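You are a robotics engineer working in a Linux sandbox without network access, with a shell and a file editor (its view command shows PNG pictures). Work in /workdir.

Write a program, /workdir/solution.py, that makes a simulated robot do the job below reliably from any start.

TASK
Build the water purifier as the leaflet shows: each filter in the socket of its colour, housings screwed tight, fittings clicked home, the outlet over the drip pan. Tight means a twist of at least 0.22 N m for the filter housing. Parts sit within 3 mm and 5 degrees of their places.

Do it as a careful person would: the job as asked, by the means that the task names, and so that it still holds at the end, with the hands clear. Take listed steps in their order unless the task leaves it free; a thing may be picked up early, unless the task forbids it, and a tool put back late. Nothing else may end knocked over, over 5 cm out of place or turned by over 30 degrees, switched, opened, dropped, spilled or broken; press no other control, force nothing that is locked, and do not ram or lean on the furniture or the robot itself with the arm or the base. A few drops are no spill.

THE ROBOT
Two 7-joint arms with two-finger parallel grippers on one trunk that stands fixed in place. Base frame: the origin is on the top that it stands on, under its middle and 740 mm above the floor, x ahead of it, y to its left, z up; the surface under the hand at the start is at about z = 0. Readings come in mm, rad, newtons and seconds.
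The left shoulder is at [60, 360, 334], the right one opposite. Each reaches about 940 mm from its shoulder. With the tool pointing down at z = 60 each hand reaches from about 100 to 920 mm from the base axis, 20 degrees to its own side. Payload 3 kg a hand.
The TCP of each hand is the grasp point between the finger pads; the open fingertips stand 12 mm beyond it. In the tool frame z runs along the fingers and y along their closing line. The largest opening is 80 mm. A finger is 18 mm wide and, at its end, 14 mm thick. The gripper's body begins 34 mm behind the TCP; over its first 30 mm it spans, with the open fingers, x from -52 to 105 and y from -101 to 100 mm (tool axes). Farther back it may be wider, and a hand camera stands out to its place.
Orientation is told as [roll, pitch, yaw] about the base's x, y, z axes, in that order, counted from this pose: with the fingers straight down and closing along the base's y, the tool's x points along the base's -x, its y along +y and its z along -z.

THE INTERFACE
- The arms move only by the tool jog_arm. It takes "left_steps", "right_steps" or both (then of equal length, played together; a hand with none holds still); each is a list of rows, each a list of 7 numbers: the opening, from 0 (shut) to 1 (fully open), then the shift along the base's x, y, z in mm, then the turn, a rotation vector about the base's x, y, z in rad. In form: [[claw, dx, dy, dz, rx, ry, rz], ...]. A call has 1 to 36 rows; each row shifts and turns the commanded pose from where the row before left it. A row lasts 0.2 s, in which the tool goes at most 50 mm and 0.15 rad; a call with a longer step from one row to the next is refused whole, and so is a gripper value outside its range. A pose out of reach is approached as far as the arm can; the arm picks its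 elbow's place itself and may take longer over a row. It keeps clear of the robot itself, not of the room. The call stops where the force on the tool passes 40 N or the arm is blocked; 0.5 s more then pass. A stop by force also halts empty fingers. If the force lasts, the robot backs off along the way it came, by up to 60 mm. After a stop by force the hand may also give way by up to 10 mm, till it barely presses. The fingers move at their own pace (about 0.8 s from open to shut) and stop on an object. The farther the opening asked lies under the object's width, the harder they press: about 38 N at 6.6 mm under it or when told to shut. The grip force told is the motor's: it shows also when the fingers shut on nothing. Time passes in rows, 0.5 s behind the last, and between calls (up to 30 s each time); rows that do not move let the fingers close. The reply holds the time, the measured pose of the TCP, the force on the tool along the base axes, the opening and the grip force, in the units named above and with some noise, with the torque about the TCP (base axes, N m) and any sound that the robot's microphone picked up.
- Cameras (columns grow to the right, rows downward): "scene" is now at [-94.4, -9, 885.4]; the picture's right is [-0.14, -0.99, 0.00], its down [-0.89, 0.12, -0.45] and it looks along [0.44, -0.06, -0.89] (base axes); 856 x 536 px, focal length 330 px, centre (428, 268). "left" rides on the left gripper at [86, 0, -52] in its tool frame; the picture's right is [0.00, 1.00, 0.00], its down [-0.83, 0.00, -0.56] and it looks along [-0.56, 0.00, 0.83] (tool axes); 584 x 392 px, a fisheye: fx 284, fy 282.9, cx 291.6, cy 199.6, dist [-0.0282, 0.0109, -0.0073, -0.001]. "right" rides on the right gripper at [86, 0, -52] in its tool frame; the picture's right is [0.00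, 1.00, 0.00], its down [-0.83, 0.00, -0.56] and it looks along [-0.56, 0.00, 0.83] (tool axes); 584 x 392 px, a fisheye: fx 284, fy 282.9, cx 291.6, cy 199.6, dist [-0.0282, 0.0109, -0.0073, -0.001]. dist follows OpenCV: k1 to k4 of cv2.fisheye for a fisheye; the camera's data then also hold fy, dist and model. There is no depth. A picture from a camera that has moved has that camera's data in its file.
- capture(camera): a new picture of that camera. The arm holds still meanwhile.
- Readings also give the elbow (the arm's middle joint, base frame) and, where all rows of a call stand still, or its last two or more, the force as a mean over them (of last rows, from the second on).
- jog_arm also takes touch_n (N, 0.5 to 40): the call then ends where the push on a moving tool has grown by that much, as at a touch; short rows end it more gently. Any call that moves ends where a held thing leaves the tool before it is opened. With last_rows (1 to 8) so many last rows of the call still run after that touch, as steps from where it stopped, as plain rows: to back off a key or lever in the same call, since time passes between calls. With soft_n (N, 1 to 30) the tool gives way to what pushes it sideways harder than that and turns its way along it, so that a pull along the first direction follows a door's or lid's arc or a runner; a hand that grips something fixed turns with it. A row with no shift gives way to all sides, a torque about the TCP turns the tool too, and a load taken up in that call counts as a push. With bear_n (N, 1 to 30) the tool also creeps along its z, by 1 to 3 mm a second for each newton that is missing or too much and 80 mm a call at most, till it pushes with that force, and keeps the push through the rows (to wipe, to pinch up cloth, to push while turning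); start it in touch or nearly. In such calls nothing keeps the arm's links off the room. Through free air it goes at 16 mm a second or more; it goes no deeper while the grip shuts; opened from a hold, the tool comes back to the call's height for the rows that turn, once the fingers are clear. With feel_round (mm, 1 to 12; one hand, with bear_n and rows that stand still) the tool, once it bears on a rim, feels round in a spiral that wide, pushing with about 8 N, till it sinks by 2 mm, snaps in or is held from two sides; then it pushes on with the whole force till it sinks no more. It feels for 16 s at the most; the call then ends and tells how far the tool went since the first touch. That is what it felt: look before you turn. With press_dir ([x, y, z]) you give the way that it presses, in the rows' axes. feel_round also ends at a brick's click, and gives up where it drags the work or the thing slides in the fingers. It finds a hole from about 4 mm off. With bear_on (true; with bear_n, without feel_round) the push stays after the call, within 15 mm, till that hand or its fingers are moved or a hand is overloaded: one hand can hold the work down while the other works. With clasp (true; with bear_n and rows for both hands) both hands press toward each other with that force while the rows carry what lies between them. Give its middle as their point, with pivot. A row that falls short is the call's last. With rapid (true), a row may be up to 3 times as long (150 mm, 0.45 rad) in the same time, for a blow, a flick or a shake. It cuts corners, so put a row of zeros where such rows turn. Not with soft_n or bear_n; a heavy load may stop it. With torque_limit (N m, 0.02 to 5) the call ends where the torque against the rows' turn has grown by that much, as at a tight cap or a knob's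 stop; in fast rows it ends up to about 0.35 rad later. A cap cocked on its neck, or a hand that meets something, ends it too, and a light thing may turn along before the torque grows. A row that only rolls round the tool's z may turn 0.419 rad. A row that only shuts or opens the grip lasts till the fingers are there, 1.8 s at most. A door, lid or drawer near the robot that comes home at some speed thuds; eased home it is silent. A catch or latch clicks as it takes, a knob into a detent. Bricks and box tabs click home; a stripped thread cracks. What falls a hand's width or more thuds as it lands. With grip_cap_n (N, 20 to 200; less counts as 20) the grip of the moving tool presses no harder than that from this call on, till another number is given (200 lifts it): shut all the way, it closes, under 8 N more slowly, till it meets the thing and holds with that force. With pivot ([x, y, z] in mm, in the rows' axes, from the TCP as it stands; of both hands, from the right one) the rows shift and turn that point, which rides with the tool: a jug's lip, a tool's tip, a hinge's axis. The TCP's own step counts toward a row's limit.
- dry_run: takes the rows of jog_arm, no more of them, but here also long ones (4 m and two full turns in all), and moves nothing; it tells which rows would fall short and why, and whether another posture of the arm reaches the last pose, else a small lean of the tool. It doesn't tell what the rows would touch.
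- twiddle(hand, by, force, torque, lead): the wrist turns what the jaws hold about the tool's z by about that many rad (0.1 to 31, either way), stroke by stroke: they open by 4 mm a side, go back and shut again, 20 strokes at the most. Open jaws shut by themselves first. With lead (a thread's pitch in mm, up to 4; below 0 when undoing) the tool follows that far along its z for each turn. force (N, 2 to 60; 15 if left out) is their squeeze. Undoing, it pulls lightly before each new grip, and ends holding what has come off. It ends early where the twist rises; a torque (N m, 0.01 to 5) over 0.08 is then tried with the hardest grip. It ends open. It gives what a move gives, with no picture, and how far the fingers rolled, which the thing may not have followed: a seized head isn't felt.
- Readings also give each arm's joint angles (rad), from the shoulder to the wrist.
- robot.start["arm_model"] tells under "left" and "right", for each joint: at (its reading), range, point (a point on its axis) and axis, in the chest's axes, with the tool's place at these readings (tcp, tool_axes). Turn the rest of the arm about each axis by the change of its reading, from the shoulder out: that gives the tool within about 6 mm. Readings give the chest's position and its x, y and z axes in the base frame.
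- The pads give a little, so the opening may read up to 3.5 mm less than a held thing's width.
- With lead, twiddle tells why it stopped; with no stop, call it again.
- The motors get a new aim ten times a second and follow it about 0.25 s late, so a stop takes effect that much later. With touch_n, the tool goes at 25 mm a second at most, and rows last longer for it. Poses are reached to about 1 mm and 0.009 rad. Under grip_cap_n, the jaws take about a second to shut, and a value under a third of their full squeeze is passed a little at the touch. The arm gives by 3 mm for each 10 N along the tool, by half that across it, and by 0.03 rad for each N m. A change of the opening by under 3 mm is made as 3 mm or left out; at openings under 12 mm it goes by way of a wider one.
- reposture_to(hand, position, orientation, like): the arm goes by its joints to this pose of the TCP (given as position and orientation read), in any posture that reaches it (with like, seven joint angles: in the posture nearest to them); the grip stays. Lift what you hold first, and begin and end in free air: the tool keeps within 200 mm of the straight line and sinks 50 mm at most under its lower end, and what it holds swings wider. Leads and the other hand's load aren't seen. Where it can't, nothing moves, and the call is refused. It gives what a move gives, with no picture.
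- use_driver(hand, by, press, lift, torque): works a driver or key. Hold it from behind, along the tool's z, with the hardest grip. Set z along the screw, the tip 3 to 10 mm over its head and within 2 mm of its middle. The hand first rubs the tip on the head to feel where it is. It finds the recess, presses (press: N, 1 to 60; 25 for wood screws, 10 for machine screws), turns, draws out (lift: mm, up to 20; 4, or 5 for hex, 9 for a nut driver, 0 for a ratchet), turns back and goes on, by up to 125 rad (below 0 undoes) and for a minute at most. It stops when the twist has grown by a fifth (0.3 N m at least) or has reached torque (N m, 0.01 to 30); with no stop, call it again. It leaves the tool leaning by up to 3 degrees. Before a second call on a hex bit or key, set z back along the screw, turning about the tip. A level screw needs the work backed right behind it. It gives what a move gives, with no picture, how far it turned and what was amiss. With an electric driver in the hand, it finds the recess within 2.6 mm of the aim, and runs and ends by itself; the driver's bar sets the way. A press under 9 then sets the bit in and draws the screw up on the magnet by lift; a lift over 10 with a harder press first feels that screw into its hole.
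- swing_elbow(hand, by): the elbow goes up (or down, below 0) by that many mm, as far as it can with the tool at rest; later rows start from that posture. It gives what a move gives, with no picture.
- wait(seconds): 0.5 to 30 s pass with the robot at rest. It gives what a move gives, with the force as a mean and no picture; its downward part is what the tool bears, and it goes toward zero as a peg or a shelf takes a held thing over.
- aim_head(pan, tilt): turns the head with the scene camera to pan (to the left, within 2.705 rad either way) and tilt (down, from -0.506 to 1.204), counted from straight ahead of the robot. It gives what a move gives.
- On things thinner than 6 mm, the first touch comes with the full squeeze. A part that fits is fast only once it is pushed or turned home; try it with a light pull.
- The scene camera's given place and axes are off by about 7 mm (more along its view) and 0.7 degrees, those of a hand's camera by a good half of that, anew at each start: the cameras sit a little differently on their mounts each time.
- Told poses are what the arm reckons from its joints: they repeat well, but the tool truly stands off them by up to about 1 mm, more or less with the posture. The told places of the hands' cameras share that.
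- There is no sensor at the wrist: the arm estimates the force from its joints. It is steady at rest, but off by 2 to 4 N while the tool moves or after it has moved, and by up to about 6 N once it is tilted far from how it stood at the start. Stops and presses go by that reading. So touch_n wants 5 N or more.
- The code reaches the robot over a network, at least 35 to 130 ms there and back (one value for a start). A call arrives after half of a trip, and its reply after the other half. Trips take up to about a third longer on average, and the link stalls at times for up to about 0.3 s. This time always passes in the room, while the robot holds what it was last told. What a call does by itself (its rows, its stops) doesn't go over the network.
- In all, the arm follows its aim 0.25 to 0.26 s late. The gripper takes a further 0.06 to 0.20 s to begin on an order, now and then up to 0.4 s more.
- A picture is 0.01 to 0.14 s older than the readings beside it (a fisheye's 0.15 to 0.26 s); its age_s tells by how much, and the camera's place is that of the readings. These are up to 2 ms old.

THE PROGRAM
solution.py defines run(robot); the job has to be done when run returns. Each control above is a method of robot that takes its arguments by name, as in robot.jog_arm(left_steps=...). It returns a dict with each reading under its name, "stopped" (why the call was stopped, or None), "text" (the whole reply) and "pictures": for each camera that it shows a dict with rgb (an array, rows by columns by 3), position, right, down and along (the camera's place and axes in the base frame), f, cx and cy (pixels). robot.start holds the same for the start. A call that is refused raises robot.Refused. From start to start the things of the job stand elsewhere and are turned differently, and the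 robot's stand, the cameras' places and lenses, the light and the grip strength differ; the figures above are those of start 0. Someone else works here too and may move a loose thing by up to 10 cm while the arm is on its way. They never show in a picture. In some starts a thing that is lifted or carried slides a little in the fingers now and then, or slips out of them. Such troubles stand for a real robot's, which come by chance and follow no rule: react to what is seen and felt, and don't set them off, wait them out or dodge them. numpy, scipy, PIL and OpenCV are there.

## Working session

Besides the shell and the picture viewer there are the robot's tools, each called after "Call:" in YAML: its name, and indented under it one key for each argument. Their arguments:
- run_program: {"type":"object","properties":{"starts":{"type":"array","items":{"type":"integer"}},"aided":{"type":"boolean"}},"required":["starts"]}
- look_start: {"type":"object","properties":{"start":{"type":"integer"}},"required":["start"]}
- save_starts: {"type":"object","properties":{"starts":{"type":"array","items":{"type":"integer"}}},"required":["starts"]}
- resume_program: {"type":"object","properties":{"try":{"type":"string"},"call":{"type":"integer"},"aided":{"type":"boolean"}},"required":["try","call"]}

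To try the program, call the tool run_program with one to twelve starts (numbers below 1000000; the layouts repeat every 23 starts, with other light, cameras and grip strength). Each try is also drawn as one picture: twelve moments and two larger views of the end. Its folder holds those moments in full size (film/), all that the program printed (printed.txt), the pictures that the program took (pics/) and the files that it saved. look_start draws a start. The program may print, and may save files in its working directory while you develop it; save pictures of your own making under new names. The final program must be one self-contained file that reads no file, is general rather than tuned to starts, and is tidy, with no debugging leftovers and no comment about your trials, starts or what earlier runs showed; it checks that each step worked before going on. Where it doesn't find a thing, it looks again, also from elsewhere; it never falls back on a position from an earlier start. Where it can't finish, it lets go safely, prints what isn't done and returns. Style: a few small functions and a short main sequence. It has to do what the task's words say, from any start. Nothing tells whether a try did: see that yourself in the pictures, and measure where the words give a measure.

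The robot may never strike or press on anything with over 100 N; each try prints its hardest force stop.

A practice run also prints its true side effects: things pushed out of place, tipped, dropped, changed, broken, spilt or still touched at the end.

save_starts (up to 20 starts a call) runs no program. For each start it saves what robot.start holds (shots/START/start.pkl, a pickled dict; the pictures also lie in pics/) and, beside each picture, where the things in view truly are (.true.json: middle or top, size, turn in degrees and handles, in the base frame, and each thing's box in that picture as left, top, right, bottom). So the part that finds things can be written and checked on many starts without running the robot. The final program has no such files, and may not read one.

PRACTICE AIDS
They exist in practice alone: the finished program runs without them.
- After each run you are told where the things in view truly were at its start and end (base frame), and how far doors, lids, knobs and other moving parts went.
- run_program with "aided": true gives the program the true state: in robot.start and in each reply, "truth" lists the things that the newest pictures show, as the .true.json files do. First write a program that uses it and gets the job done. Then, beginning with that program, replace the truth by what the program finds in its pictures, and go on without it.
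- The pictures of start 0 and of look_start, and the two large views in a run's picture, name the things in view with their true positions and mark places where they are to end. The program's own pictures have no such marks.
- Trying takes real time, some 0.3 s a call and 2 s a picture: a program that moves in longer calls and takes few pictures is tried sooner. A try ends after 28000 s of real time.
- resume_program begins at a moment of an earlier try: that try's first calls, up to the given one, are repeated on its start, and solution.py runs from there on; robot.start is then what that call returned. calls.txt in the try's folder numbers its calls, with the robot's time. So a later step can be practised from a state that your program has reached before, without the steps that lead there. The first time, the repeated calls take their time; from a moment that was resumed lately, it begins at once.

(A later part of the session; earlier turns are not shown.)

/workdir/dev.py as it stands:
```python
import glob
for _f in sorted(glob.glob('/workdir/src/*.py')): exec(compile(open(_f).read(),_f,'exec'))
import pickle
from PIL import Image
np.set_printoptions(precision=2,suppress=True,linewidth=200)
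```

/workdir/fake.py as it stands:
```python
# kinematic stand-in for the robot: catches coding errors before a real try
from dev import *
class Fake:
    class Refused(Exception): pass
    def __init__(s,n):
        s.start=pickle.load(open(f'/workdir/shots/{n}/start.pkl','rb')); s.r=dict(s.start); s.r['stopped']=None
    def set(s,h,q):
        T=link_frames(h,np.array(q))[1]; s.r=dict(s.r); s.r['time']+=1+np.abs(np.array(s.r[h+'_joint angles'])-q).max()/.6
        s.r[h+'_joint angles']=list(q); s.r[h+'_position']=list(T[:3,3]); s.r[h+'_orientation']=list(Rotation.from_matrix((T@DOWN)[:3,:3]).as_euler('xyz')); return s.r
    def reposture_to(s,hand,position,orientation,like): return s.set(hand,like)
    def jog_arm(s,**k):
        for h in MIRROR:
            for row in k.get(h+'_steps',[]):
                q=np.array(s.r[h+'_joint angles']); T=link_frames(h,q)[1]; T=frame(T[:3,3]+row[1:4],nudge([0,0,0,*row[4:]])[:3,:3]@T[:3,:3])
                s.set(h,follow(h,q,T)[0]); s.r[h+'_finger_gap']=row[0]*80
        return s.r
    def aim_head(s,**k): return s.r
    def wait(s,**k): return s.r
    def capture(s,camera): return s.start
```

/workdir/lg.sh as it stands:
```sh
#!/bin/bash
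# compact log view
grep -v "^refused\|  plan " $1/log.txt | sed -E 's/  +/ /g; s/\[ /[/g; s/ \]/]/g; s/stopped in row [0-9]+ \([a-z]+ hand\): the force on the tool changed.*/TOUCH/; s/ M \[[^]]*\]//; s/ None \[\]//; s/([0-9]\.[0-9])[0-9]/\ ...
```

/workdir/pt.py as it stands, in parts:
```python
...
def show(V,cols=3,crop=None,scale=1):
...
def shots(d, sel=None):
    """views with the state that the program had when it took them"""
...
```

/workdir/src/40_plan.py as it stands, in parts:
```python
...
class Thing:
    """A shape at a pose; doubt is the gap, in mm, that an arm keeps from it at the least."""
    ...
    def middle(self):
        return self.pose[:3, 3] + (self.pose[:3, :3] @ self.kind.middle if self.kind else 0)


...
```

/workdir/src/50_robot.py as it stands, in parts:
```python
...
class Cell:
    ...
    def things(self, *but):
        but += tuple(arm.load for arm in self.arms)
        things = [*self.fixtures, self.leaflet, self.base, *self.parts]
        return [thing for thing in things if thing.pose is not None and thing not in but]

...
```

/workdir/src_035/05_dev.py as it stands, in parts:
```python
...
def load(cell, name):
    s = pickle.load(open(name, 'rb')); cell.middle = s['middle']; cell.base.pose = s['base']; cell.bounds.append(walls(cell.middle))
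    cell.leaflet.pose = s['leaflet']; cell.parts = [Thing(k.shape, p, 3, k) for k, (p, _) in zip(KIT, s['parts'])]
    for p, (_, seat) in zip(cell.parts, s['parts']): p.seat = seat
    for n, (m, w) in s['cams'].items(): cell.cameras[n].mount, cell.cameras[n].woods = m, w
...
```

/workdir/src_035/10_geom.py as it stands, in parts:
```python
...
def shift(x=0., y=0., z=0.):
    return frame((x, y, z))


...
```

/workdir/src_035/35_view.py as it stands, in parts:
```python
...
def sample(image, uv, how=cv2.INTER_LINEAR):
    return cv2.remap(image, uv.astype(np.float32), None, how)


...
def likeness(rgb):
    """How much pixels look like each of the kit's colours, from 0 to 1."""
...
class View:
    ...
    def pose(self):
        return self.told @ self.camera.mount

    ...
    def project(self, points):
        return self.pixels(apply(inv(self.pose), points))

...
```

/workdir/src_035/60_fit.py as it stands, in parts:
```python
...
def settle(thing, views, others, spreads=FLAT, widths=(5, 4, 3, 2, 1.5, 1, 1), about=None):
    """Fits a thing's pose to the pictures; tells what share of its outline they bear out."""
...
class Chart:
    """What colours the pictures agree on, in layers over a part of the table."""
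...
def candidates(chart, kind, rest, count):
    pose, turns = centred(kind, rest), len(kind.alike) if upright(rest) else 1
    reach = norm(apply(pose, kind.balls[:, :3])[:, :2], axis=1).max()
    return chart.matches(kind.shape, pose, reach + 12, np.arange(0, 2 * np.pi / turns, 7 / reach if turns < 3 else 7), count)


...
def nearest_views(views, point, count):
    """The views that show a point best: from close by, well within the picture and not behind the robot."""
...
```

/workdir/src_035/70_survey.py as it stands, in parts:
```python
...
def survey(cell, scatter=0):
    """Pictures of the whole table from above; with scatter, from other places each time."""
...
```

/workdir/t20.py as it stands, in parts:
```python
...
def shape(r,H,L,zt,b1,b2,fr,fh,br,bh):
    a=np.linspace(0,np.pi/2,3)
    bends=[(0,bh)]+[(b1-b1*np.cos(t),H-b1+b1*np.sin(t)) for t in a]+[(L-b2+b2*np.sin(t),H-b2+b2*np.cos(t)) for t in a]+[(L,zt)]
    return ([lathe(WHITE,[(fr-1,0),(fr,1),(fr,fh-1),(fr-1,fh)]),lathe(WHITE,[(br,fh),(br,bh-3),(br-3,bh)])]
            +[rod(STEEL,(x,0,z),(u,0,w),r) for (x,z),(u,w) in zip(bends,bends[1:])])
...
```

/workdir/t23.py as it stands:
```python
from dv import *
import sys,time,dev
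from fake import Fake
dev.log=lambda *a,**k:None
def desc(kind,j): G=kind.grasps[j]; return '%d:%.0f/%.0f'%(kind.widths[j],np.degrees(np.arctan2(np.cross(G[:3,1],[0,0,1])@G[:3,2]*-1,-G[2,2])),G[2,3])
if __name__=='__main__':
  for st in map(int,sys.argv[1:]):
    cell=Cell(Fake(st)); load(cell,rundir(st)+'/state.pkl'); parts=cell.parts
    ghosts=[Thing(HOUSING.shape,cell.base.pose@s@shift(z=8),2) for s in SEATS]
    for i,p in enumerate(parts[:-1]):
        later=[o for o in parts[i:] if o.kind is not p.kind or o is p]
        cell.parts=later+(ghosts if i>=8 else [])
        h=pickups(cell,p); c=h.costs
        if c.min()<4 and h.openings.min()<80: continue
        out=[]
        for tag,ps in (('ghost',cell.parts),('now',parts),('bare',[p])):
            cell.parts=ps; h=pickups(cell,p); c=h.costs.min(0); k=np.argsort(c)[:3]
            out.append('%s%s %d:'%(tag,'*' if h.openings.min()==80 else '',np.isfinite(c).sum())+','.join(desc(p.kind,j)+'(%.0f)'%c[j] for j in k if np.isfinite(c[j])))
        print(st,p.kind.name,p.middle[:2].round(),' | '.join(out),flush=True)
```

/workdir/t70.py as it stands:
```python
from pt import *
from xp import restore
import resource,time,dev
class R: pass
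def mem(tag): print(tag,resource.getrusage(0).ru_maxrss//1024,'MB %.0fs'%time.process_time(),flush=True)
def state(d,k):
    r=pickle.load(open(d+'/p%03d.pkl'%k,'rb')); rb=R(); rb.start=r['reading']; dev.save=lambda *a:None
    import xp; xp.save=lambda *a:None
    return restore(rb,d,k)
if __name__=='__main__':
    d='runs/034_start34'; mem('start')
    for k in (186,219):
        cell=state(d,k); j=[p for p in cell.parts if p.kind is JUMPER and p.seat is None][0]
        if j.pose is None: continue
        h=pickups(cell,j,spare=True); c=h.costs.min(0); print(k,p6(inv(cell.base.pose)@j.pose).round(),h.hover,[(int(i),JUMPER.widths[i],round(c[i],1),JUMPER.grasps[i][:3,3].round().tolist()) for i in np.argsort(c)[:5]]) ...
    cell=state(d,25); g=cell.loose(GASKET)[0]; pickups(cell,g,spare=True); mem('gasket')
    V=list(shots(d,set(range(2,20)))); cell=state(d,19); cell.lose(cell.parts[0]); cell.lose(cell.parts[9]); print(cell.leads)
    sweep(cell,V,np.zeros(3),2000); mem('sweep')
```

```bash
cd /workdir; cp -r src src_036; timeout 500 python t21.py 11 | cut -c1-400; df -h /workdir | tail -1; du -sh runs
```

```text
11 54s  gas:L(1) gas:L(1) gas:L(2) gas:R(1) gas:R(1) fil:R(0) fil:L(0) fil:L(0) fil:L(1) hou:R(1) hou:L(1) hou:L57:75/90(4) hou:L53:90/50(5) jum:R(2) jum:R(0) jum:L(3) jum:L(2) jum:L10:-180/20_(6) jum:R(1) jum:R(0) gau:R(1) kno:L(0) pan:L(0) gri:L(0) out:L(2) out:L(0)
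/dev/vda        252G  8.3G   73G  11% /
6.5G	runs
```

Call:
run_program:
  starts: [69,71,76,79,81,83]
  aided: true

```text
start 69: the program ran to its end; ended at 378 s after 231 calls; force stops 0; side effects: none; picture: runs/036_start69/film.png
truly, at the start (base frame, mm): purifier base middle [335.0, -150.0, 31.0], turned -90.0 degrees; gasket middle [222.0, 152.0, 4.0], turned 126.0 degrees; sediment filter middle [475.0, -150.0, 48.0], turned -61.0 degrees; gasket middle [162.0, -126.0, 4.0], turned -73.0 degrees; carbon filter middle [407.0, 145.0, 48.0], turned -2.0 degrees; gasket middle [123.0, -27.0, 4.0], turned 76.0 degrees; membrane filter middle [368.0, 82.0, 48.0], turned -120.0 degrees; gasket middle [143.0, -585.0, 4.0], turned 117.0 degrees; mineral filter middle [503.0, -351.0, 48.0], turned 84.0 degrees; drip pan middle [412.0, -464.0, 9.0], turned 74.0 degrees; drip grid middle [491.0, 84.0, 10.0], turned -29.0 degrees; filter housing middle [458.0, 217.0, 29.0], turned -17.0 degrees; filter housing middle [535.0, -479.0, 29.0], turned 6.0 degrees; filter housing middle [589.0, 202.0, 29.0], turned -70.0 degrees; filter housing middle [293.0, -397.0, 29.0], turned -3.0 degrees; pressure gauge middle [176.0, -374.0, 13.0], turned -160.0 degrees
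truly, at the end (base frame, mm): purifier base middle [335.0, -150.0, 31.0], turned -90.0 degrees; gasket middle [222.0, 152.0, 4.0], turned 126.0 degrees; sediment filter middle [475.0, -150.0, 48.0], turned -61.0 degrees; gasket middle [162.0, -126.0, 4.0], turned -73.0 degrees; carbon filter middle [407.0, 145.0, 48.0], turned -2.0 degrees; gasket middle [123.0, -27.0, 4.0], turned 76.0 degrees; membrane filter middle [368.0, 82.0, 48.0], turned -120.0 degrees; gasket middle [143.0, -585.0, 4.0], turned 117.0 degrees; mineral filter middle [503.0, -351.0, 48.0], turned 84.0 degrees; drip pan middle [412.0, -464.0, 9.0], turned 74.0 degrees; drip grid middle [491.0, 84.0, 10.0], turned -29.0 degrees; filter housing middle [458.0, 217.0, 29.0], turned -17.0 degrees; filter housing middle [535.0, -479.0, 29.0], turned 6.0 degrees; filter housing middle [589.0, 202.0, 29.0], turned -70.0 degrees; filter housing middle [293.0, -397.0, 29.0], turned -3.0 degrees; pressure gauge middle [176.0, -374.0, 13.0], turned -160.0 degrees
Stopped because no free way for the left arm. Not done: gasket 1, gasket 2, gasket 3, gasket 4, sediment filter, carbon filter, membrane filter, mineral filter, housing 1, housing 2, housing 3, housing 4, jumper 1, jumper 2, jumper 3, gauge, knob, drip pan, drip grid, outlet.

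start 71: the program ran to its end; ended at 1655 s after 927 calls; force stops 0; side effects: none; picture: runs/036_start71/film.png
truly, at the start (base frame, mm): purifier base middle [323.0, -71.0, 31.0], turned -91.0 degrees; gasket middle [340.0, 480.0, 4.0], turned -148.0 degrees; sediment filter middle [421.0, -536.0, 48.0], turned 79.0 degrees; gasket middle [490.0, -55.0, 4.0], turned 24.0 degrees; carbon filter middle [237.0, 344.0, 48.0], turned 117.0 degrees; gasket middle [290.0, 191.0, 4.0], turned 37.0 degrees; membrane filter middle [296.0, 292.0, 48.0], turned 82.0 degrees; gasket middle [496.0, -445.0, 4.0], turned -44.0 degrees; mineral filter middle [397.0, -302.0, 48.0], turned 103.0 degrees; drip pan middle [479.0, -220.0, 9.0], turned -87.0 degrees; drip grid middle [495.0, 134.0, 10.0], turned -20.0 degrees; filter housing middle [165.0, 189.0, 29.0], turned -6.0 degrees; filter housing middle [246.0, -383.0, 29.0], turned 110.0 degrees; filter housing middle [477.0, 289.0, 29.0], turned 132.0 degrees; filter housing middle [249.0, -514.0, 29.0], turned -156.0 degrees; pressure gauge middle [338.0, -393.0, 13.0], turned -54.0 degrees
truly, at the end (base frame, mm): purifier base middle [322.0, -71.0, 31.0], turned -91.0 degrees; gasket middle [372.0, -206.0, 44.0], turned 16.0 degrees; sediment filter middle [376.0, 63.0, 88.0], turned 124.0 degrees; gasket middle [376.0, 62.0, 44.0], turned 70.0 degrees; carbon filter middle [374.0, -27.0, 88.0], turned 175.0 degrees; gasket middle [373.0, -117.0, 44.0], turned 4.0 degrees; membrane filter middle [373.0, -117.0, 88.0], turned 81.0 degrees; gasket middle [374.0, -27.0, 44.0], turned 43.0 degrees; mineral filter middle [372.0, -207.0, 88.0], turned 102.0 degrees; drip pan middle [259.0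, -196.0, 49.0], turned 90.0 degrees; drip grid middle [259.0, -197.0, 54.0], turned 89.0 degrees; filter housing middle [372.0, -207.0, 98.0], turned 126.0 degrees; filter housing middle [373.0, -117.0, 98.0], turned -172.0 degrees; filter housing middle [376.0, 63.0, 99.0], turned -170.0 degrees; filter housing middle [374.0, -27.0, 99.0], turned 161.0 degrees; pressure gauge middle [266.0, 69.0, 53.0], turned -130.0 degrees

start 76: the program ran to its end; ended at 1687 s after 926 calls; force stops 1, the hardest at 62 N; side effects: none; picture: runs/036_start76/film.png
truly, at the start (base frame, mm): purifier base middle [335.0, 250.0, 31.0], turned -90.0 degrees; gasket middle [158.0, 484.0, 4.0], turned -110.0 degrees; sediment filter middle [191.0, -143.0, 48.0], turned -77.0 degrees; gasket middle [286.0, -30.0, 4.0], turned 5.0 degrees; carbon filter middle [498.0, 333.0, 48.0], turned 32.0 degrees; gasket middle [240.0, 584.0, 4.0], turned -51.0 degrees; membrane filter middle [360.0, 651.0, 48.0], turned 150.0 degrees; gasket middle [170.0, 250.0, 4.0], turned 88.0 degrees; mineral filter middle [172.0, -252.0, 48.0], turned 9.0 degrees; drip pan middle [493.0, 97.0, 9.0], turned 59.0 degrees; drip grid middle [554.0, 596.0, 10.0], turned 156.0 degrees; filter housing middle [364.0, 554.0, 29.0], turned 90.0 degrees; filter housing middle [402.0, -161.0, 29.0], turned 174.0 degrees; filter housing middle [582.0, 714.0, 29.0], turned -158.0 degrees; filter housing middle [569.0, -63.0, 29.0], turned 34.0 degrees; pressure gauge middle [286.0, -152.0, 13.0], turned -74.0 degrees
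truly, at the end (base frame, mm): purifier base middle [334.0, 250.0, 31.0], turned -90.0 degrees; gasket middle [387.0, 115.0, 44.0], turned -104.0 degrees; sediment filter middle [385.0, 385.0, 88.0], turned -17.0 degrees; gasket middle [386.0, 385.0, 44.0], turned -52.0 degrees; carbon filter middle [386.0, 295.0, 88.0], turned 62.0 degrees; gasket middle [386.0, 205.0, 44.0], turned 173.0 degrees; membrane filter middle [386.0, 205.0, 88.0], turned 105.0 degrees; gasket middle [386.0, 295.0, 44.0], turned 46.0 degrees; mineral filter middle [386.0, 115.0, 88.0], turned -5.0 degrees; drip pan middle [274.0, 124.0, 49.0], turned 90.0 degrees; drip grid middle [273.0, 123.0, 54.0], turned 90.0 degrees; filter housing middle [386.0, 115.0, 98.0], turned 144.0 degrees; filter housing middle [385.0, 385.0, 98.0], turned 51.0 degrees; filter housing middle [386.0, 205.0, 98.0], turned 171.0 degrees; filter housing middle [386.0, 295.0, 99.0], turned 124.0 degrees; pressure gauge middle [275.0, 390.0, 53.0], turned -134.0 degrees

start 79: the program ran to its end; ended at 1900 s after 1097 calls; force stops 0; side effects: none; picture: runs/036_start79/film.png
truly, at the start (base frame, mm): purifier base middle [341.0, 58.0, 31.0], turned -89.0 degrees; gasket middle [318.0, 333.0, 4.0], turned -179.0 degrees; sediment filter middle [267.0, -401.0, 48.0], turned 14.0 degrees; gasket middle [145.0, 14.0, 4.0], turned 141.0 degrees; carbon filter middle [330.0, 478.0, 48.0], turned -169.0 degrees; gasket middle [408.0, 303.0, 4.0], turned 108.0 degrees; membrane filter middle [192.0, 369.0, 48.0], turned -176.0 degrees; gasket middle [512.0, -124.0, 4.0], turned -177.0 degrees; mineral filter middle [509.0, -59.0, 48.0], turned -93.0 degrees; drip pan middle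 [431.0, -227.0, 9.0], turned 62.0 degrees; drip grid middle [501.0, 157.0, 10.0], turned -129.0 degrees; filter housing middle [279.0, 569.0, 29.0], turned 169.0 degrees; filter housing middle [56.0, -137.0, 29.0], turned -9.0 degrees; filter housing middle [404.0, 449.0, 51.0], turned -86.0 degrees; filter housing middle [493.0, -376.0, 29.0], turned 165.0 degrees; pressure gauge middle [598.0, -228.0, 13.0], turned 97.0 degrees
truly, at the end (base frame, mm): purifier base middle [340.0, 59.0, 31.0], turned -89.0 degrees; gasket middle [389.0, 195.0, 44.0], turned -176.0 degrees; sediment filter middle [389.0, 195.0, 88.0], turned -14.0 degrees; gasket middle [395.0, -75.0, 44.0], turned 24.0 degrees; carbon filter middle [391.0, 105.0, 88.0], turned 87.0 degrees; gasket middle [391.0, 106.0, 44.0], turned 94.0 degrees; membrane filter middle [394.0, 16.0, 88.0], turned -175.0 degrees; gasket middle [393.0, 16.0, 44.0], turned 169.0 degrees; mineral filter middle [395.0, -75.0, 88.0], turned -92.0 degrees; drip pan middle [283.0, -68.0, 49.0], turned 91.0 degrees; drip grid middle [283.0, -67.0, 54.0], turned -89.0 degrees; filter housing middle [393.0, 15.0, 98.0], turned 175.0 degrees; filter housing middle [395.0, -75.0, 98.0], turned 160.0 degrees; filter housing middle [389.0, 195.0, 98.0], turned 110.0 degrees; filter housing middle [391.0, 105.0, 98.0], turned 159.0 degrees; pressure gauge middle [279.0, 198.0, 53.0], turned 99.0 degrees

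start 81: the program ran to its end; ended at 2010 s after 1137 calls; force stops 0; side effects: none; picture: runs/036_start81/film.png
truly, at the start (base frame, mm): purifier base middle [344.0, 238.0, 31.0], turned -88.0 degrees; gasket middle [133.0, 490.0, 4.0], turned -137.0 degrees; sediment filter middle [72.0, 144.0, 48.0], turned 93.0 degrees; gasket middle [423.0, -34.0, 4.0], turned -26.0 degrees; carbon filter middle [539.0, 514.0, 48.0], turned 151.0 degrees; gasket middle [539.0, 691.0, 4.0], turned -50.0 degrees; membrane filter middle [512.0, 305.0, 48.0], turned 56.0 degrees; gasket middle [415.0, -256.0, 4.0], turned -34.0 degrees; mineral filter middle [282.0, -238.0, 48.0], turned 51.0 degrees; drip pan middle [515.0, 161.0, 9.0], turned 41.0 degrees; drip grid middle [511.0, 388.0, 10.0], turned 151.0 degrees; filter housing middle [442.0, 560.0, 29.0], turned 47.0 degrees; filter housing middle [165.0, -141.0, 29.0], turned -21.0 degrees; filter housing middle [305.0, 513.0, 29.0], turned 96.0 degrees; filter housing middle [532.0, -135.0, 29.0], turned -16.0 degrees; pressure gauge middle [406.0, -135.0, 13.0], turned -177.0 degrees
truly, at the end (base frame, mm): purifier base middle [344.0, 238.0, 31.0], turned -87.0 degrees; gasket middle [402.0, 106.0, 44.0], turned 158.0 degrees; sediment filter middle [390.0, 375.0, 88.0], turned 66.0 degrees; gasket middle [390.0, 375.0, 44.0], turned -83.0 degrees; carbon filter middle [394.0, 285.0, 88.0], turned 78.0 degrees; gasket middle [398.0, 196.0, 44.0], turned -175.0 degrees; membrane filter middle [396.0, 195.0, 90.0], turned 58.0 degrees; gasket middle [394.0, 285.0, 44.0], turned 98.0 degrees; mineral filter middle [402.0, 106.0, 88.0], turned 84.0 degrees; drip pan middle [289.0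, 111.0, 49.0], turned 93.0 degrees; drip grid middle [289.0, 111.0, 54.0], turned 93.0 degrees; filter housing middle [394.0, 286.0, 98.0], turned 167.0 degrees; filter housing middle [398.0, 196.0, 98.0], turned 176.0 degrees; filter housing middle [402.0, 106.0, 98.0], turned 127.0 degrees; filter housing middle [390.0, 375.0, 98.0], turned 177.0 degrees; pressure gauge middle [280.0, 375.0, 53.0], turned 155.0 degrees

start 83: the program ran to its end; ended at 1820 s after 1084 calls; force stops 1, the hardest at 66 N; side effects: none; picture: runs/036_start83/film.png
truly, at the start (base frame, mm): purifier base middle [331.0, 58.0, 31.0], turned -89.0 degrees; gasket middle [416.0, 387.0, 4.0], turned 176.0 degrees; sediment filter middle [153.0, 73.0, 48.0], turned 56.0 degrees; gasket middle [127.0, -47.0, 4.0], turned 101.0 degrees; carbon filter middle [268.0, 297.0, 48.0], turned -1.0 degrees; gasket middle [97.0, 166.0, 4.0], turned 148.0 degrees; membrane filter middle [324.0, 345.0, 48.0], turned 101.0 degrees; gasket middle [288.0, -459.0, 4.0], turned 120.0 degrees; mineral filter middle [168.0, -271.0, 48.0], turned -175.0 degrees; drip pan middle [614.0, -238.0, 9.0], turned 157.0 degrees; drip grid middle [515.0, 158.0, 10.0], turned -122.0 degrees; filter housing middle [584.0, 352.0, 29.0], turned 115.0 degrees; filter housing middle [429.0, -328.0, 29.0], turned -106.0 degrees; filter housing middle [288.0, 606.0, 29.0], turned 176.0 degrees; filter housing middle [437.0, -203.0, 29.0], turned -164.0 degrees; pressure gauge middle [495.0, -79.0, 13.0], turned 172.0 degrees
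truly, at the end (base frame, mm): purifier base middle [330.0, 59.0, 31.0], turned -89.0 degrees; gasket middle [379.0, 194.0, 44.0], turned 145.0 degrees; sediment filter middle [379.0, 195.0, 88.0], turned 28.0 degrees; gasket middle [383.0, 15.0, 44.0], turned -123.0 degrees; carbon filter middle [381.0, 105.0, 88.0], turned 29.0 degrees; gasket middle [380.0, 104.0, 44.0], turned -30.0 degrees; membrane filter middle [383.0, 15.0, 88.0], turned 57.0 degrees; gasket middle [385.0, -75.0, 44.0], turned 62.0 degrees; mineral filter middle [384.0, -75.0, 88.0], turned -69.0 degrees; drip pan middle [271.0, -67.0, 49.0], turned -89.0 degrees; drip grid middle [271.0, -67.0, 54.0], turned -89.0 degrees; filter housing middle [384.0, -75.0, 98.0], turned 54.0 degrees; filter housing middle [381.0, 105.0, 98.0], turned 144.0 degrees; filter housing middle [383.0, 15.0, 99.0], turned 177.0 degrees; filter housing middle [379.0, 195.0, 99.0], turned 163.0 degrees; pressure gauge middle [269.0, 198.0, 53.0], turned 158.0 degrees
```

```bash
cd /workdir; ./lg.sh runs/036_start69 200 | head -50; for s in 71 76 79 81 83; do echo "== $s"; ./lg.sh runs/036_start$s 170 | grep -E '^!!|SLID|found|drag|shelve|sweep|walled|^ \* .*(passe|limit|over|N)' | grep -v TOUCH; done
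```

```text
 posture [0.3 -0.0 0.1 2.2 0.7 1.4 0.2] [0.1 0.0 0.7 2.4 1.2 0.5 1.1] [0.5 0.0 0.3 2.4 1.2 0.5 1.1]
 posture [0.5 0.0 0.3 2.4 1.2 0.5 1.1] [0.1 0.0 0.7 2.4 1.2 0.5 1.1] [0.5 0.0 0.3 2.4 1.2 0.5 1.1]
 posture [0.5 0.0 0.3 2.4 1.2 0.5 1.1] [0.1 0.0 0.7 2.4 1.2 0.5 1.1] [0.5 0.0 0.3 2.4 1.2 0.5 1.1]
 posture [0.5 0.0 0.3 2.4 1.2 0.5 1.1] [0.1 0.0 0.7 2.4 1.2 0.5 1.1] [0.5 0.0 0.3 2.4 1.2 0.5 1.1]
base [334.9 -150.1 -0. -0. -0.0 -90.0] [array([0.4, -0.3, 1.4, -0.3 , -0.1, 0.3]), array([2.5, 3.5, 3.1, 0.0, -0.1, -0.2])] [1. 1. 1. 1. 1. 1. 1. 1. 1. 1. 1. 1. 0.9 0.7]
leaflet [0.8 0.3 0.8 0.2 0.8 0.8]
sockets [[0.899999833106995, 0.0, 0.0, 0.0], [0.0, 1.0, 0.0, 0.0], [0.0, 0.0, 1.0, 0.0], [0.0, 0.0, 0.1000000178813934, 0.900000095367432]]
 refind base 0.9 [0.0 0.1 0.1 -0.0 0. -0.0]
 true [-0. 0.2] 0.1
 sweep 330 [('gasket', [442.0, -136.0, 37.0], np.float64(0.5)), ('gasket', [56.0, 30.0, 26.0], np.float64(0.3)), ('gasket', [475.0, 84.0, 4.0], np.float64(0.3)), ('gasket', [476.0, 84.0, 4.0], np.floa
 place [442. -136. 37.] t172
 guesses [('gasket', 0.4, 0.5), ('gasket', 0.1, 0.6), ('gasket', 0.2, 0.4), ('gasket', 0.1, 0.4)]
 place [56. 30. 26.] t203
 guesses [('gasket', 0.2, 0.2), ('gasket', 0.2, 0.2), ('gasket', 0.2, 0.2), ('gasket', 0.2, 0.2)]
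 sweep 2000 [('gasket', [654.0, 90.0, 153.0], np.float64(0.5)), ('gasket', [668.0, 90.0, 130.0], np.float64(0.4)), ('gasket', [171.0, 424.0, 186.0], np.float64(0.4)), ('gasket', [767.0, 92.0, 17.0], n
 place [654. 90. 153.] t278
 guesses [('gasket', 0.4, 0.3), ('gasket', 0.4, 0.3), ('gasket', 0.4, 0.2), ('gasket', 0.3, 0.2)]
 place [171. 424. 186.] t317
 place [767. 92. 17.] t366
== 71
!! the base has been moved t304
== 76
 held 0.8 0.0 0.8 [3.8 -0.9 -1.0] [1.9 1.9 -0.2] SLID fit err [-0.6 0.3 0.3] pick err [2.4 2.9 -0.3]
!! the housing is not where it was t650
 found housing [625. -31. 29.] tilt 89 [0.6 0.8] err [-0.9 -0.3 -0.5]
 * jog_arm t1570 stopped in row 5 (left hand): the force on the tool passed its limit at 62 N (the readings are from after the stop); the commanded pose is now the mea []
 held 0.4 0.2 0.4 [-2.4 -3.2 -4.4] [-0.0 2.5 -1.9] SLID fit pick 
== 79
 held 0.6 0.4 0.6 [-1.5 2.9 1.] [4.0 -0.9 8.2] SLID fit err [-0.8 1.7 0.6] pick err [-0.9 0.1 0.4]
!! no free way for the right arm t816
!! no free way for the right arm t888
 held 0.7 0.0 0.7 [1.4 0.7 -3.3] [-0.6 0.8 1.1] SLID fit pick 
!! the left hand did not get to its place t1290
 found jumper [182. 527. 9.] tilt 92 [0.7 0.9] 
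!! the outlet is not where it was t1620
 found outlet [400. -356. 14.] tilt 97 [0.5 0.9] 
!! the outlet does not go into its seat t1802
 held 0.5 0.2 0.5 [4.7 -5.4 -11.5] [-0.0 5.8 -2.7] SLID fit pick 
== 81
!! the gasket slipped out of the fingers t183
 found gasket [541. 692. 4.] tilt 0 [0.8 0.9] err [0.7 0.3 0.3]
 held 0.8 0.0 0.8 [2.4 -0.3 -2.6] [1.1 2.0 -0.1] SLID fit err [0.4 0.5 1.] pick err [2.7 -0.6 -1.4]
 held 0.4 0.2 0.5 [2.5 5.3 -0.2] [-0.1 -0.9 -11.4] SLID fit err [1.1 2.1 -0.9] pick err [0.7 -1.5 -1.8]
!! the housing does not go into its seat t676
!! the housing is not where it was t692
 found housing [555. -222. 28.] tilt 89 [0.7 0.9] err [-0.4 0.6 -1.]
 held 0.5 0.3 0.5 [-5.0 1.3 -1.6] [0.1 1.9 1.0] SLID fit pick 
!! the outlet is not where it was t1736
 sweep 330 [('outlet', [355.0, 172.0, 75.0], np.float64(0.4)), ('outlet', [377.0, 170.0, 67.0], np.float64(0.4)), ('outlet', [343.0, 186.0, 76.0], np.float64(0.4)), ('out
 sweep 2000 [('outlet', [364.0, 350.0, 110.0], np.float64(0.4)), ('outlet', [344.0, 195.0, 85.0], np.float64(0.4)), ('outlet', [367.0, 203.0, 106.0], np.float64(0.4)), ('
 found outlet [387. -97. 65.] tilt 0 [0.1 0.6] 
== 83
 * jog_arm t269 stopped in row 8 (left hand): the force on the tool passed its limit at 66 N (the readings are from after the stop); the commanded pose is now the mea []
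!! the jumper does not click t1192
 held 0.2 0.1 0.5 [-8.5 0.9 0.] [0.0 -0. 7.0] SLID fit pick 
!! the fingers did not close on the drip pan t1496
 found drip pan [695. -293. 9.] tilt 0 [0.7 0.9] err [-0.5 -0.1 -0.3]
 found drip grid [515. 158. 10.] tilt 0 [0.9 0.6] err [0.1 0.4 -0.1]
!! the drip grid slipped out of the fingers t1651
 found drip grid [514. 160. 10.] tilt 0 [0.9 0.6] err [-0.6 0. -0.4]
```

```bash
cd /workdir; cat > t79.py <<'E'
from t70 import *
d='runs/036_start69'
s=pickle.load(open(d+'/survey.pkl','rb'))
for k,(p,_) in zip(KIT,s['parts']):
    if k is GASKET or p is None: print(k.name,None if p is None else p[:3,3].round())
print(s['middle'])
V=list(shots(d,set(range(1,20))))
t=np.array([143,-585,4.]); 
V=[v for v in V if (lambda u:0<u[0]<v.rgb.shape[1] and 0<u[1]<v.rgb.shape[0])(v.project(t[None])[0]) and norm(v.pose[:3,3]-t)<750]
for v in V:
    u=v.project(t[None])[0]; cv2.circle(v.rgb,tuple(u.round().astype(int).tolist()),30,(255,0,255)); v.rgb[v.open==0]*=.6; print(v.k,v.pose[:3,3].round())
show(V[:6],3)
E
python t79.py; tail -12 runs/036_start69/calls.txt | cut -c1-220
```

```text
gasket None
gasket [222. 152.   0.]
gasket [ 162. -126.    0.]
gasket [123. -27.   0.]
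[ 377.78 -121.67    0.  ]
2 [ 188. -682.  440.]
4 [ 508. -403.  440.]
5 [ 272. -424.  431.]
6 [ 189. -122.  440.]
7 [ 508. -122.  440.]
14 [ 329. -149.  311.]
18 [ 329. -150.  310.]
211 356.4 s wait
212 356.5 s capture
213 359.9 s reposture_to
214 361.0 s wait
215 361.2 s capture
216 364.6 s reposture_to
217 365.7 s wait
218 365.8 s capture
219 372.5 s jog_arm
220 374.2 s jog_arm
221 375.9 s reposture_to
222 377.6 s reposture_to
```

View /workdir/v/a.png

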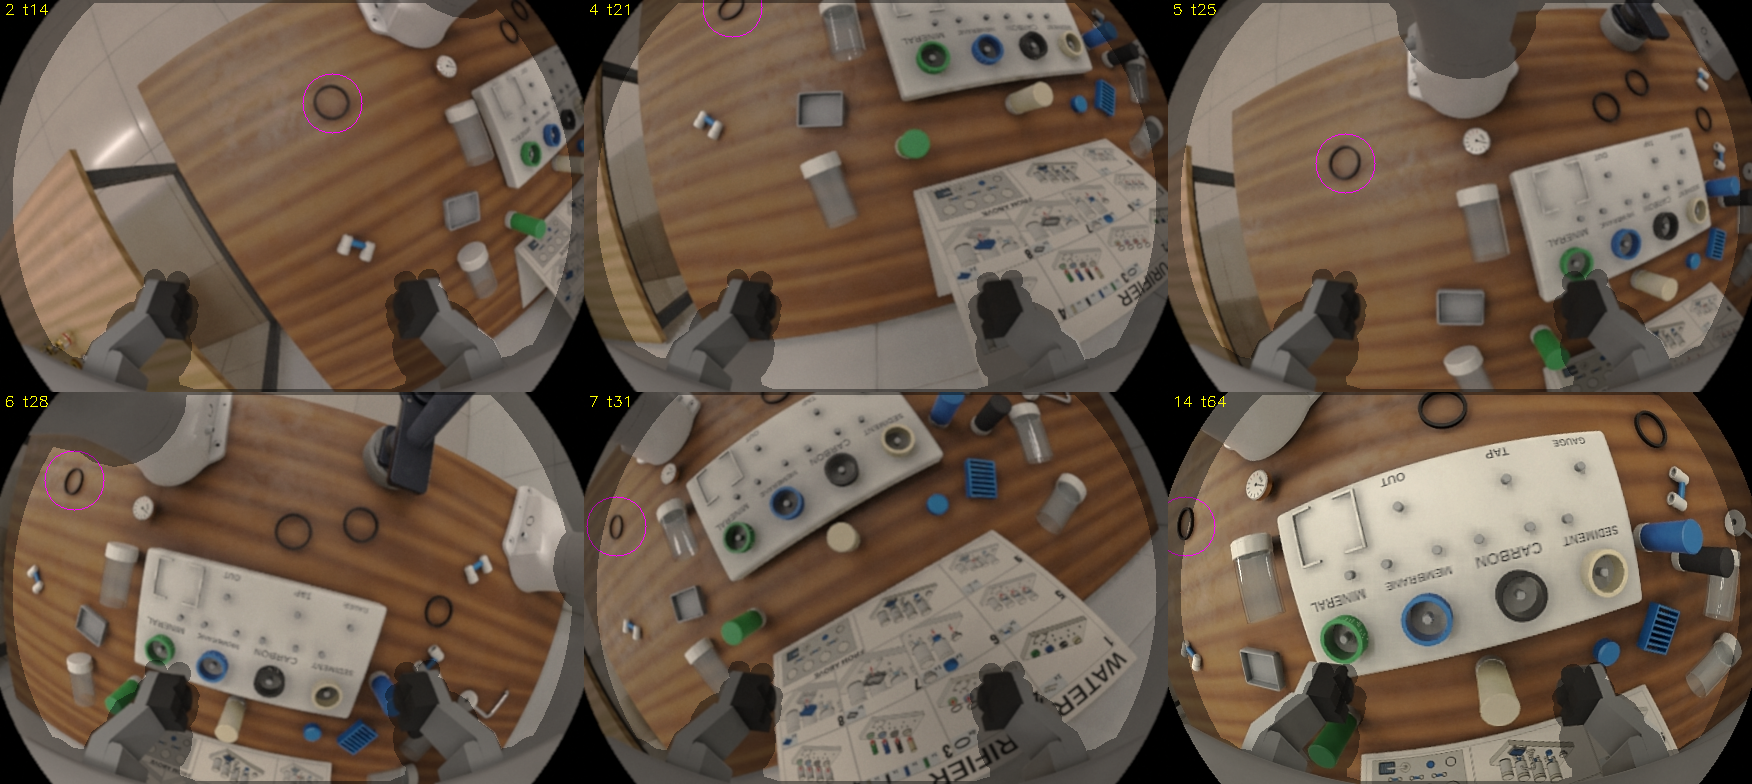

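```bash
cd /workdir; cat > t80.py <<'E'
from t70 import *
d='runs/036_start69'
V=list(shots(d,set(range(2,20)))); cell=state(d,20)
for v in V: v.camera.mount=cell.cameras[v.name].mount
t=np.array([143,-585,4.])
for v in V:
    ring=t+26.2*ALL_ROUND[:,:3,0]+(0,0,2); u=v.project(ring)[None]
    if sample(v.open,u,cv2.INTER_NEAREST).mean()>.5:
        rgb=sample(cv2.GaussianBlur(v.rgb,(0,0),.6),u)[0]; out=sample(v.rgb,v.project(t+36*ALL_ROUND[:,:3,0])[None])[0]
        print(v.k,round(norm(v.pose[:3,3]-t)),rgb.mean(0).round(),likeness(rgb).mean(0)[[0,1,2]].round(2),'out',out.mean(0).round(),likeness(out).mean(0)[[0,1,2]].round(2))
for p in cell.parts: p.pose=None
chart=Chart(V,cell.things(),cell.middle[:2]-TABLE/2+20,cell.middle[:2]+TABLE/2-20)
print('in cells',norm(chart.points[0].reshape(-1,3)[chart.cells][:,:2]-t[:2],axis=1).min())
for s,p in candidates(chart,GASKET,GASKET.rests[0],16): print(round(s,2),p[:2,3].round(),end='; ')
g=Thing(GASKET.shape,shift(*t[:2]),0,GASKET); print(settle(g,nearest_views(V,t,3),[],widths=(3,2,2,1.5,1,1)))
E
python t80.py
```

```text
2 447 [53. 43. 36.] [0.89 0.   0.38] out [97. 74. 56.] [1.   0.01 0.  ]
4 596 [37. 30. 25.] [0.59 0.   0.59] out [62. 48. 38.] [0.66 0.01 0.35]
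5 473 [51. 41. 35.] [0.69 0.02 0.55] out [101.  81.  64.] [0.93 0.07 0.  ]
6 637 [62. 50. 41.] [0.83 0.05 0.29] out [106.  84.  65.] [0.89 0.08 0.  ]
7 733 [58. 46. 37.] [0.92 0.02 0.23] out [95. 76. 60.] [0.88 0.09 0.  ]
in cells 64.86946064196344
0.83 [125. -26.]; 0.78 [ 165. -126.]; 0.68 [225. 150.]; 0.32 [469.  34.]; 0.26 [425.  86.]; 0.26 [101. 458.]; 0.24 [717.  90.]; 0.22 [433.  58.]; 0.2 [93. 10.]; 0.19 [141. -78.]; 0.19 [437. 154.]; 0.19 [ 125. -154.]; 0.19 [ 117. -130.]; 0.18 [ 85. -54.]; 0.17 [ 153. -302.]; 0.17 [ 113. -266.]; 0.8786334212886803
```

```bash
cd /workdir
cat t66.py | head -40; ./lg.sh runs/036_start79 170 | grep -B6 -A3 'no free way'; ./lg.sh runs/036_start76 170 | grep -B12 -A6 'passed its limit' ; ./lg.sh runs/036_start83 170 | grep -B8 -A8 'passed its limit'
```

```text
from dev import *
import time,glob,sys
for f in sorted(glob.glob('tmp/route*.pkl')):
    side,clutter,start,goal,in_hand=pickle.load(open(f,'rb')); res=[]
    for k in range(int(sys.argv[1])):
        t=time.time()
        try: n=len(route(side,clutter,start,goal,in_hand))
        except Trouble: n=0
        res.append((n,round(time.time()-t,1)))
    print(f,res,flush=True)
 sits 0.7 [-0.8 -1.6 1.7 -0.4 0.6 -0.]
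 truth membrane filter [0.0 0.0 39.9] yaw -175.0 tilt 1 [40.0, 137.0]
 truth gasket [0.0 0.0 -4.0] yaw 169.0 tilt 0 [40.0, 48.0]
 truth filter housing [0.0 0.0 49.9] yaw 175.0 tilt 0 [48.0, 149.0]
STEP housing 4 t799
 take housing right t799 grasp 12 w 57 lean 20 hover 90 open 72
!! no free way for the right arm t816
 refind base 0.8 [0.0 -0.6 0.0 -0.0 -0. -0.0]
 true [0.9 -0.5] -0.5
 place [387. -360. 0.] t840
STEP housing 4 t870
 take housing right t870 grasp 12 w 57 lean 20 hover 90 open 72
!! no free way for the right arm t888
 refind base 0.8 [0.2 -0.0 0.0 -0.0 -0.0 -0.0]
 true [0.9 -0.2] -0.5
 place [386. -360. 0.] t912
 base 0.7 [-0.3 0.0 0.0] true [1. 0.1] -0.2
 sits 0.3 [-0.7 -0.1 0.0 -0.1 -0.2 0.1]
 truth drip pan [-0.2 0.6 9.0] yaw 90.0 tilt 0 [40.0, 58.0]
STEP drip grid t1538
 take drip grid left t1538 grasp 2 w 62 lean 15 hover 90 open 77
 sight drip grid [0.9] [0.2 0.0 0.1] err [-0.2 -0.5 0.2]
 gap 60.8 33.4 [0.5 0.3 0.0 -0.0 -0.1 0.1]
 lifted 60.8 32.4
 held 0.8 0.0 0.8 [-0.0 0.2 0.5] [-0.4 -0.8 0.3] fit err [-0.3 0. 0.1] pick err [-0.6 -0.2 0.5]
 whole 0.7 n25 z167 [2.0 0.0] true [1. 0.1] -0.2
 close 0.3 [1.2 -0.0 0.0]
 touch t1568 [-0.1 0.2 -2.8 0.1 0.1 -0.0] F [-1. 1.9 -0.4] gap 60.8 TOUCH
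 * jog_arm t1570 stopped in row 5 (left hand): the force on the tool passed its limit at 62 N (the readings are from after the stop); the commanded pose is now the mea []
 bear t1570 [0.2 0.8 -2.8 0.1 0.0 -0.0] F [-1.9 0.6 0.2] gap 60.8 stopped in row 5 (left hand): the force on the tool passed its limit at 62 N (the readings are from afte
 base 0.8 [0.0 0.6 0.1] true [1. 0.1] -0.2
 sits 0.8 [1.4 0.8 0.5 0.6 0.4 0.0]
 truth drip pan [0.7 1.6 5.0] yaw 90.0 tilt 0 [40.0, 58.0]
 truth drip grid [1.7 0.6 10.0] yaw 90.0 tilt 0 [44.0, 64.0]
STEP outlet t1574
 take outlet left t1574 grasp 20 w 9 lean 42 hover 90 open 24
 slip t239 [-0.0 0.0 0.1 0.0 -0.1 0.2] F [-0.8 -2.5 5.9] gap 4.8
 base 0.8 [0.3 -0.3 0.0] true [-0. -0.3] 0.0
 sits 0.5 [-3.8 3.4 1.5 -0.4 0.1 0.]
 hangs 0.7 [0.3 0.3 12.9 -8.6 -8.4 135.2]
 refind base 0.9 [-0.0 -0.4 -0.2 -0.0 0.0 -0.]
 true [0.4 -0.3] 0.0
 sits 0.5 [-0.2 1.9 4.6 -0.4 1.2 -0.]
 hangs 0.8 [0.9 0.6 13.3 18.7 1.1 -135.1]
 * jog_arm t269 stopped in row 8 (left hand): the force on the tool passed its limit at 66 N (the readings are from after the stop); the commanded pose is now the mea []
 base 0.8 [-0.3 1.2 -0.4] true [0.4 -0.3] 0.0
 refind base 0.9 [0.1 0.0 -0.1 -0.0 0. 0.0]
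 true [0.4 -0.2] -0.0
 sits 0.6 [0.8 1.2 -0.3 1.2 -0.8 -0.]
 hangs 0.6 [1.2 1.1 2.3 0.6 -9.5 45.1]
 truth gasket [0.1 0.9 4.4] yaw 62.0 tilt 0 [40.0, 48.0]
STEP sediment filter t293
 take sediment filter right t293 grasp 2 w 34 lean 20 hover 90 open 49
```

```bash
cd /workdir; ./lg.sh runs/036_start81 170 | awk '/STEP membrane/{f=1} /STEP mineral/{f=0} f'; ./lg.sh runs/036_start81 170 | awk '/STEP housing 3/{f=1} /STEP housing 4/{f=0} f' | grep -v '^ \*' | head -70; cat xp.py | head -40
```

```text
STEP membrane filter t415
 take membrane filter left t415 grasp 2 w 34 lean 20 hover 90 open 49
 sight membrane filter [0.7] [-0.0 0.1 0.0] err [0.5 0.3 0.1]
 gap 34.3 39.2 [0.5 0.3 -0.0 0.0 -0.0 -0.0]
 lifted 34.3 38.5
 held 0.8 0.0 0.8 [-0. 0.7 -0.7] [-0.1 0.4 0.0] fit err [0.7 0.3 0.2] pick err [0.7 -0.3 -0.3]
 whole 0.8 n40 z243 [-0.1 0.2] true [-0.2 -0.4] -0.5
 close 0.7 [-0.2 0.3 0.1]
 touch t435 [0.6 -0.4 0.3 -0.1 -0.1 0.1] F [1.5 0.1 1.2] gap 34.3 TOUCH
 bear t436 [0.6 -0.5 0.3 -0.1 -0.1 0.1] F [0.8 -1.4 9.] gap 34.3
 push t438 [0.7 -0.4 0.3 -0.0 -0.1 0.0] F [-2.6 -0.7 17.9] gap 34.3
 push t440 [0.7 -0.4 0.3 -0.0 -0.1 0.0] F [-3.7 -0.4 21.] gap 34.3
 base 0.8 [-0.2 -0. 0.0] true [-0.2 -0.4] -0.5
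 sits 0.6 [0.1 0.3 0.6 -0.4 -0.2 0.]
 truth gasket [-0.3 0.9 4.1] yaw -175.0 tilt 0 [40.0, 48.0]
 truth membrane filter [-0.4 -0.0 48.1] yaw 59.0 tilt 0 [40.0, 136.0]
STEP housing 3 t914
 take housing left t914 grasp 6 w 57 lean 29 hover 90 open 72
 sight housing [0.7 0.4] [0.9 1.7 0.1] err [-0.1 0.8 -1.]
 gap 57.2 39.0 [0.1 0.0 0.1 -0.0 0.1 -0.0]
 lifted 57.2 38.7
 held 0.5 0.4 0.5 [0. 0. 0.] [0. 0. -0.] fit err [-0.6 0.6 0.3] pick err [-0.6 0.6 0.3]
 whole 0.4 n5 z190 [-3.8 -1.5] true [0.2 -0.7] 0.5
 close 0.2 [-0.0 -2.7 -0.]
 touch t946 [0.6 -0.2 78.5 -0.1 -0.0 0.0] F [4.3 0.5 -0.3] gap 57.2 TOUCH
 bear t948 [0.1 0.2 77.7 0.2 -0.3 0.1] F [3.2 -0.5 7.] gap 57.2
 touch t951 [-0.6 -0.8 78.4 -0.2 0.0 0.1] F [3.4 0.6 -0.3] gap 57.2 TOUCH
 bear t952 [-0.4 -0.4 78.0 -0.1 -0.3 0.1] F [3.8 0.6 8.9] gap 57.2
 touch t960 [-0.1 0.4 5.3 -0.1 0.1 0.1] F [3.1 -0.8 0.9] gap 57.2 TOUCH
 bear t961 [-0.1 0.4 5.3 -0.1 0.1 0.2] F [1.4 -0.6 8.2] gap 57.2
 touch t964 [0.0 0.5 0.7 -0.1 -0.3 0.1] F [2.9 -0.8 1.3] gap 57.2 TOUCH
 bear t966 [-0.3 0.5 0.7 -0.1 -0.1 -0.3] F [1.8 -0.7 8.1] gap 57.2
 rolled 10.0 t1025 [1.0 0.6 -5.3]
 rolled 15.7 t1063 [0.6 1.5 -9.7]
 base 0.7 [0.3 0.6 0.1] true [0.2 -0.7] 0.5
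 sits 0.6 [2.5 1.1 2.2 0.3 -1.0 -0.]
 truth gasket [0.0 1.2 -3.8] yaw -175.0 tilt 0 [40.0, 48.0]
 truth membrane filter [0.8 -1.7 42.1] yaw 58.0 tilt 3 [41.0, 139.0]
 truth filter housing [-0.0 0.2 50.1] yaw 176.0 tilt 0 [48.0, 149.0]
import dev
from dev import *
rng=np.random.default_rng()
def resume(robot,run='025'):
    S=os.getcwd().split('start')[-1]
    cell=Cell(robot); load(cell,f'/workdir/runs/{run}_start{S}/survey.pkl')
    for arm in cell.arms:
        x,y,z=arm.tool[:3,3]; arm.jog(shift(min(0,560-x),0,max(0,450-z))@arm.tool,step=40)
    for arm in cell.arms: arm.travel(PARKED)
    return cell
def over(cell,tools,opening,things,hover=45):
    rated=[rate(a.side,a.clutter(things),tools,hand_balls(opening),hover) for a in cell.arms]
    s=np.argmin([c.min()+.5*(a is not cell.active) for a,(c,_) in zip(cell.arms,rated)]); arm,(c,q)=cell.arms[s],rated[s]; k=c.argmin()
    if np.isinf(c[k]): raise Trouble('no way')
    arm.grip(opening); hover_over(arm,tools[k],q[k],hover); return arm,tools[k],k
def state(cell,part,tag):
    v=[cell.look(cell.active.side)]; ok=sits(cell,part,v); log('  STATE',tag,ok,'tilt %.0f'%np.degrees(np.arccos(part.pose[2,2].clip(-1,1)))); truth_at(cell,part.seat,20); return ok
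def ring_in_tool(arm):
    t=min((t for t in TRUTH if t['name']=='gasket'),key=lambda t:norm(t['centre']-arm.tool[:3,3]))
    return apply(inv(arm.tool),np.array([t['centre']],float))[0].round(1),t['tilt']
def restore(robot,d,k):
    cell=Cell(robot); load(cell,d+'/survey.pkl'); r=pickle.load(open(d+'/p%03d.pkl'%k,'rb'))
    cell.base.pose=r['base']
    for p,(pose,seat) in zip(cell.parts,r['parts']): p.pose,p.seat=pose,seat
    for n,(m,w) in r['cams'].items(): cell.cameras[n].mount,cell.cameras[n].woods=m,w
    cell.active=[a for a in cell.arms if a.side==r['name']][0]; save(cell,'survey.pkl')
    return cell
def drop_test(cell,kind,steps,n):
    step=[s for s in steps if s.kind is kind][0]
    parts=[p for p in cell.loose(kind) if p.pose is not None]; part=parts[rng.integers(len(parts))]
    start=pickups(cell,part); hold=np.unravel_index(start.costs.argmin(),start.costs.shape)
    if np.isinf(start.costs.min()): raise Trouble('no')
    arm=take(cell,part,hold,start); R0=(arm.tool@arm.held)[:3,:3]
    for _ in range(300):
        p=apply(cell.base.pose,np.array([[rng.uniform(-200,200),rng.uniform(-105,70),0.]]))[0]
        R=rot(2,rng.uniform(-3.1,3.1))@Rotation.from_rotvec(-rotvec(R0@rot(2,-np.arctan2(R0[1,0],R0[0,0])))*0+rng.normal(0,.25,3)).as_matrix()@R0
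        T=frame(p,R)@frame(-kind.middle); low=apply(T,kind.balls[:,:3])[:,2].min()
        T=shift(z=rng.uniform(*((110,190) if cell.parts[8].seat is None else (90,190)))-low)@T; tool=T@inv(arm.held); v=rot(2,rng.uniform(0,6.3))[:,0]*rng.uniform(3,25)
        with unknown_space(cell,[box(WOOD,(-230,-130,0),(230,130,70),cell.base.pose,step=500)]):
            c,q=rate(arm.side,arm.clutter(),np.array([tool,frame(3*v)@tool]),arm.in_hand(),hover=0)
```

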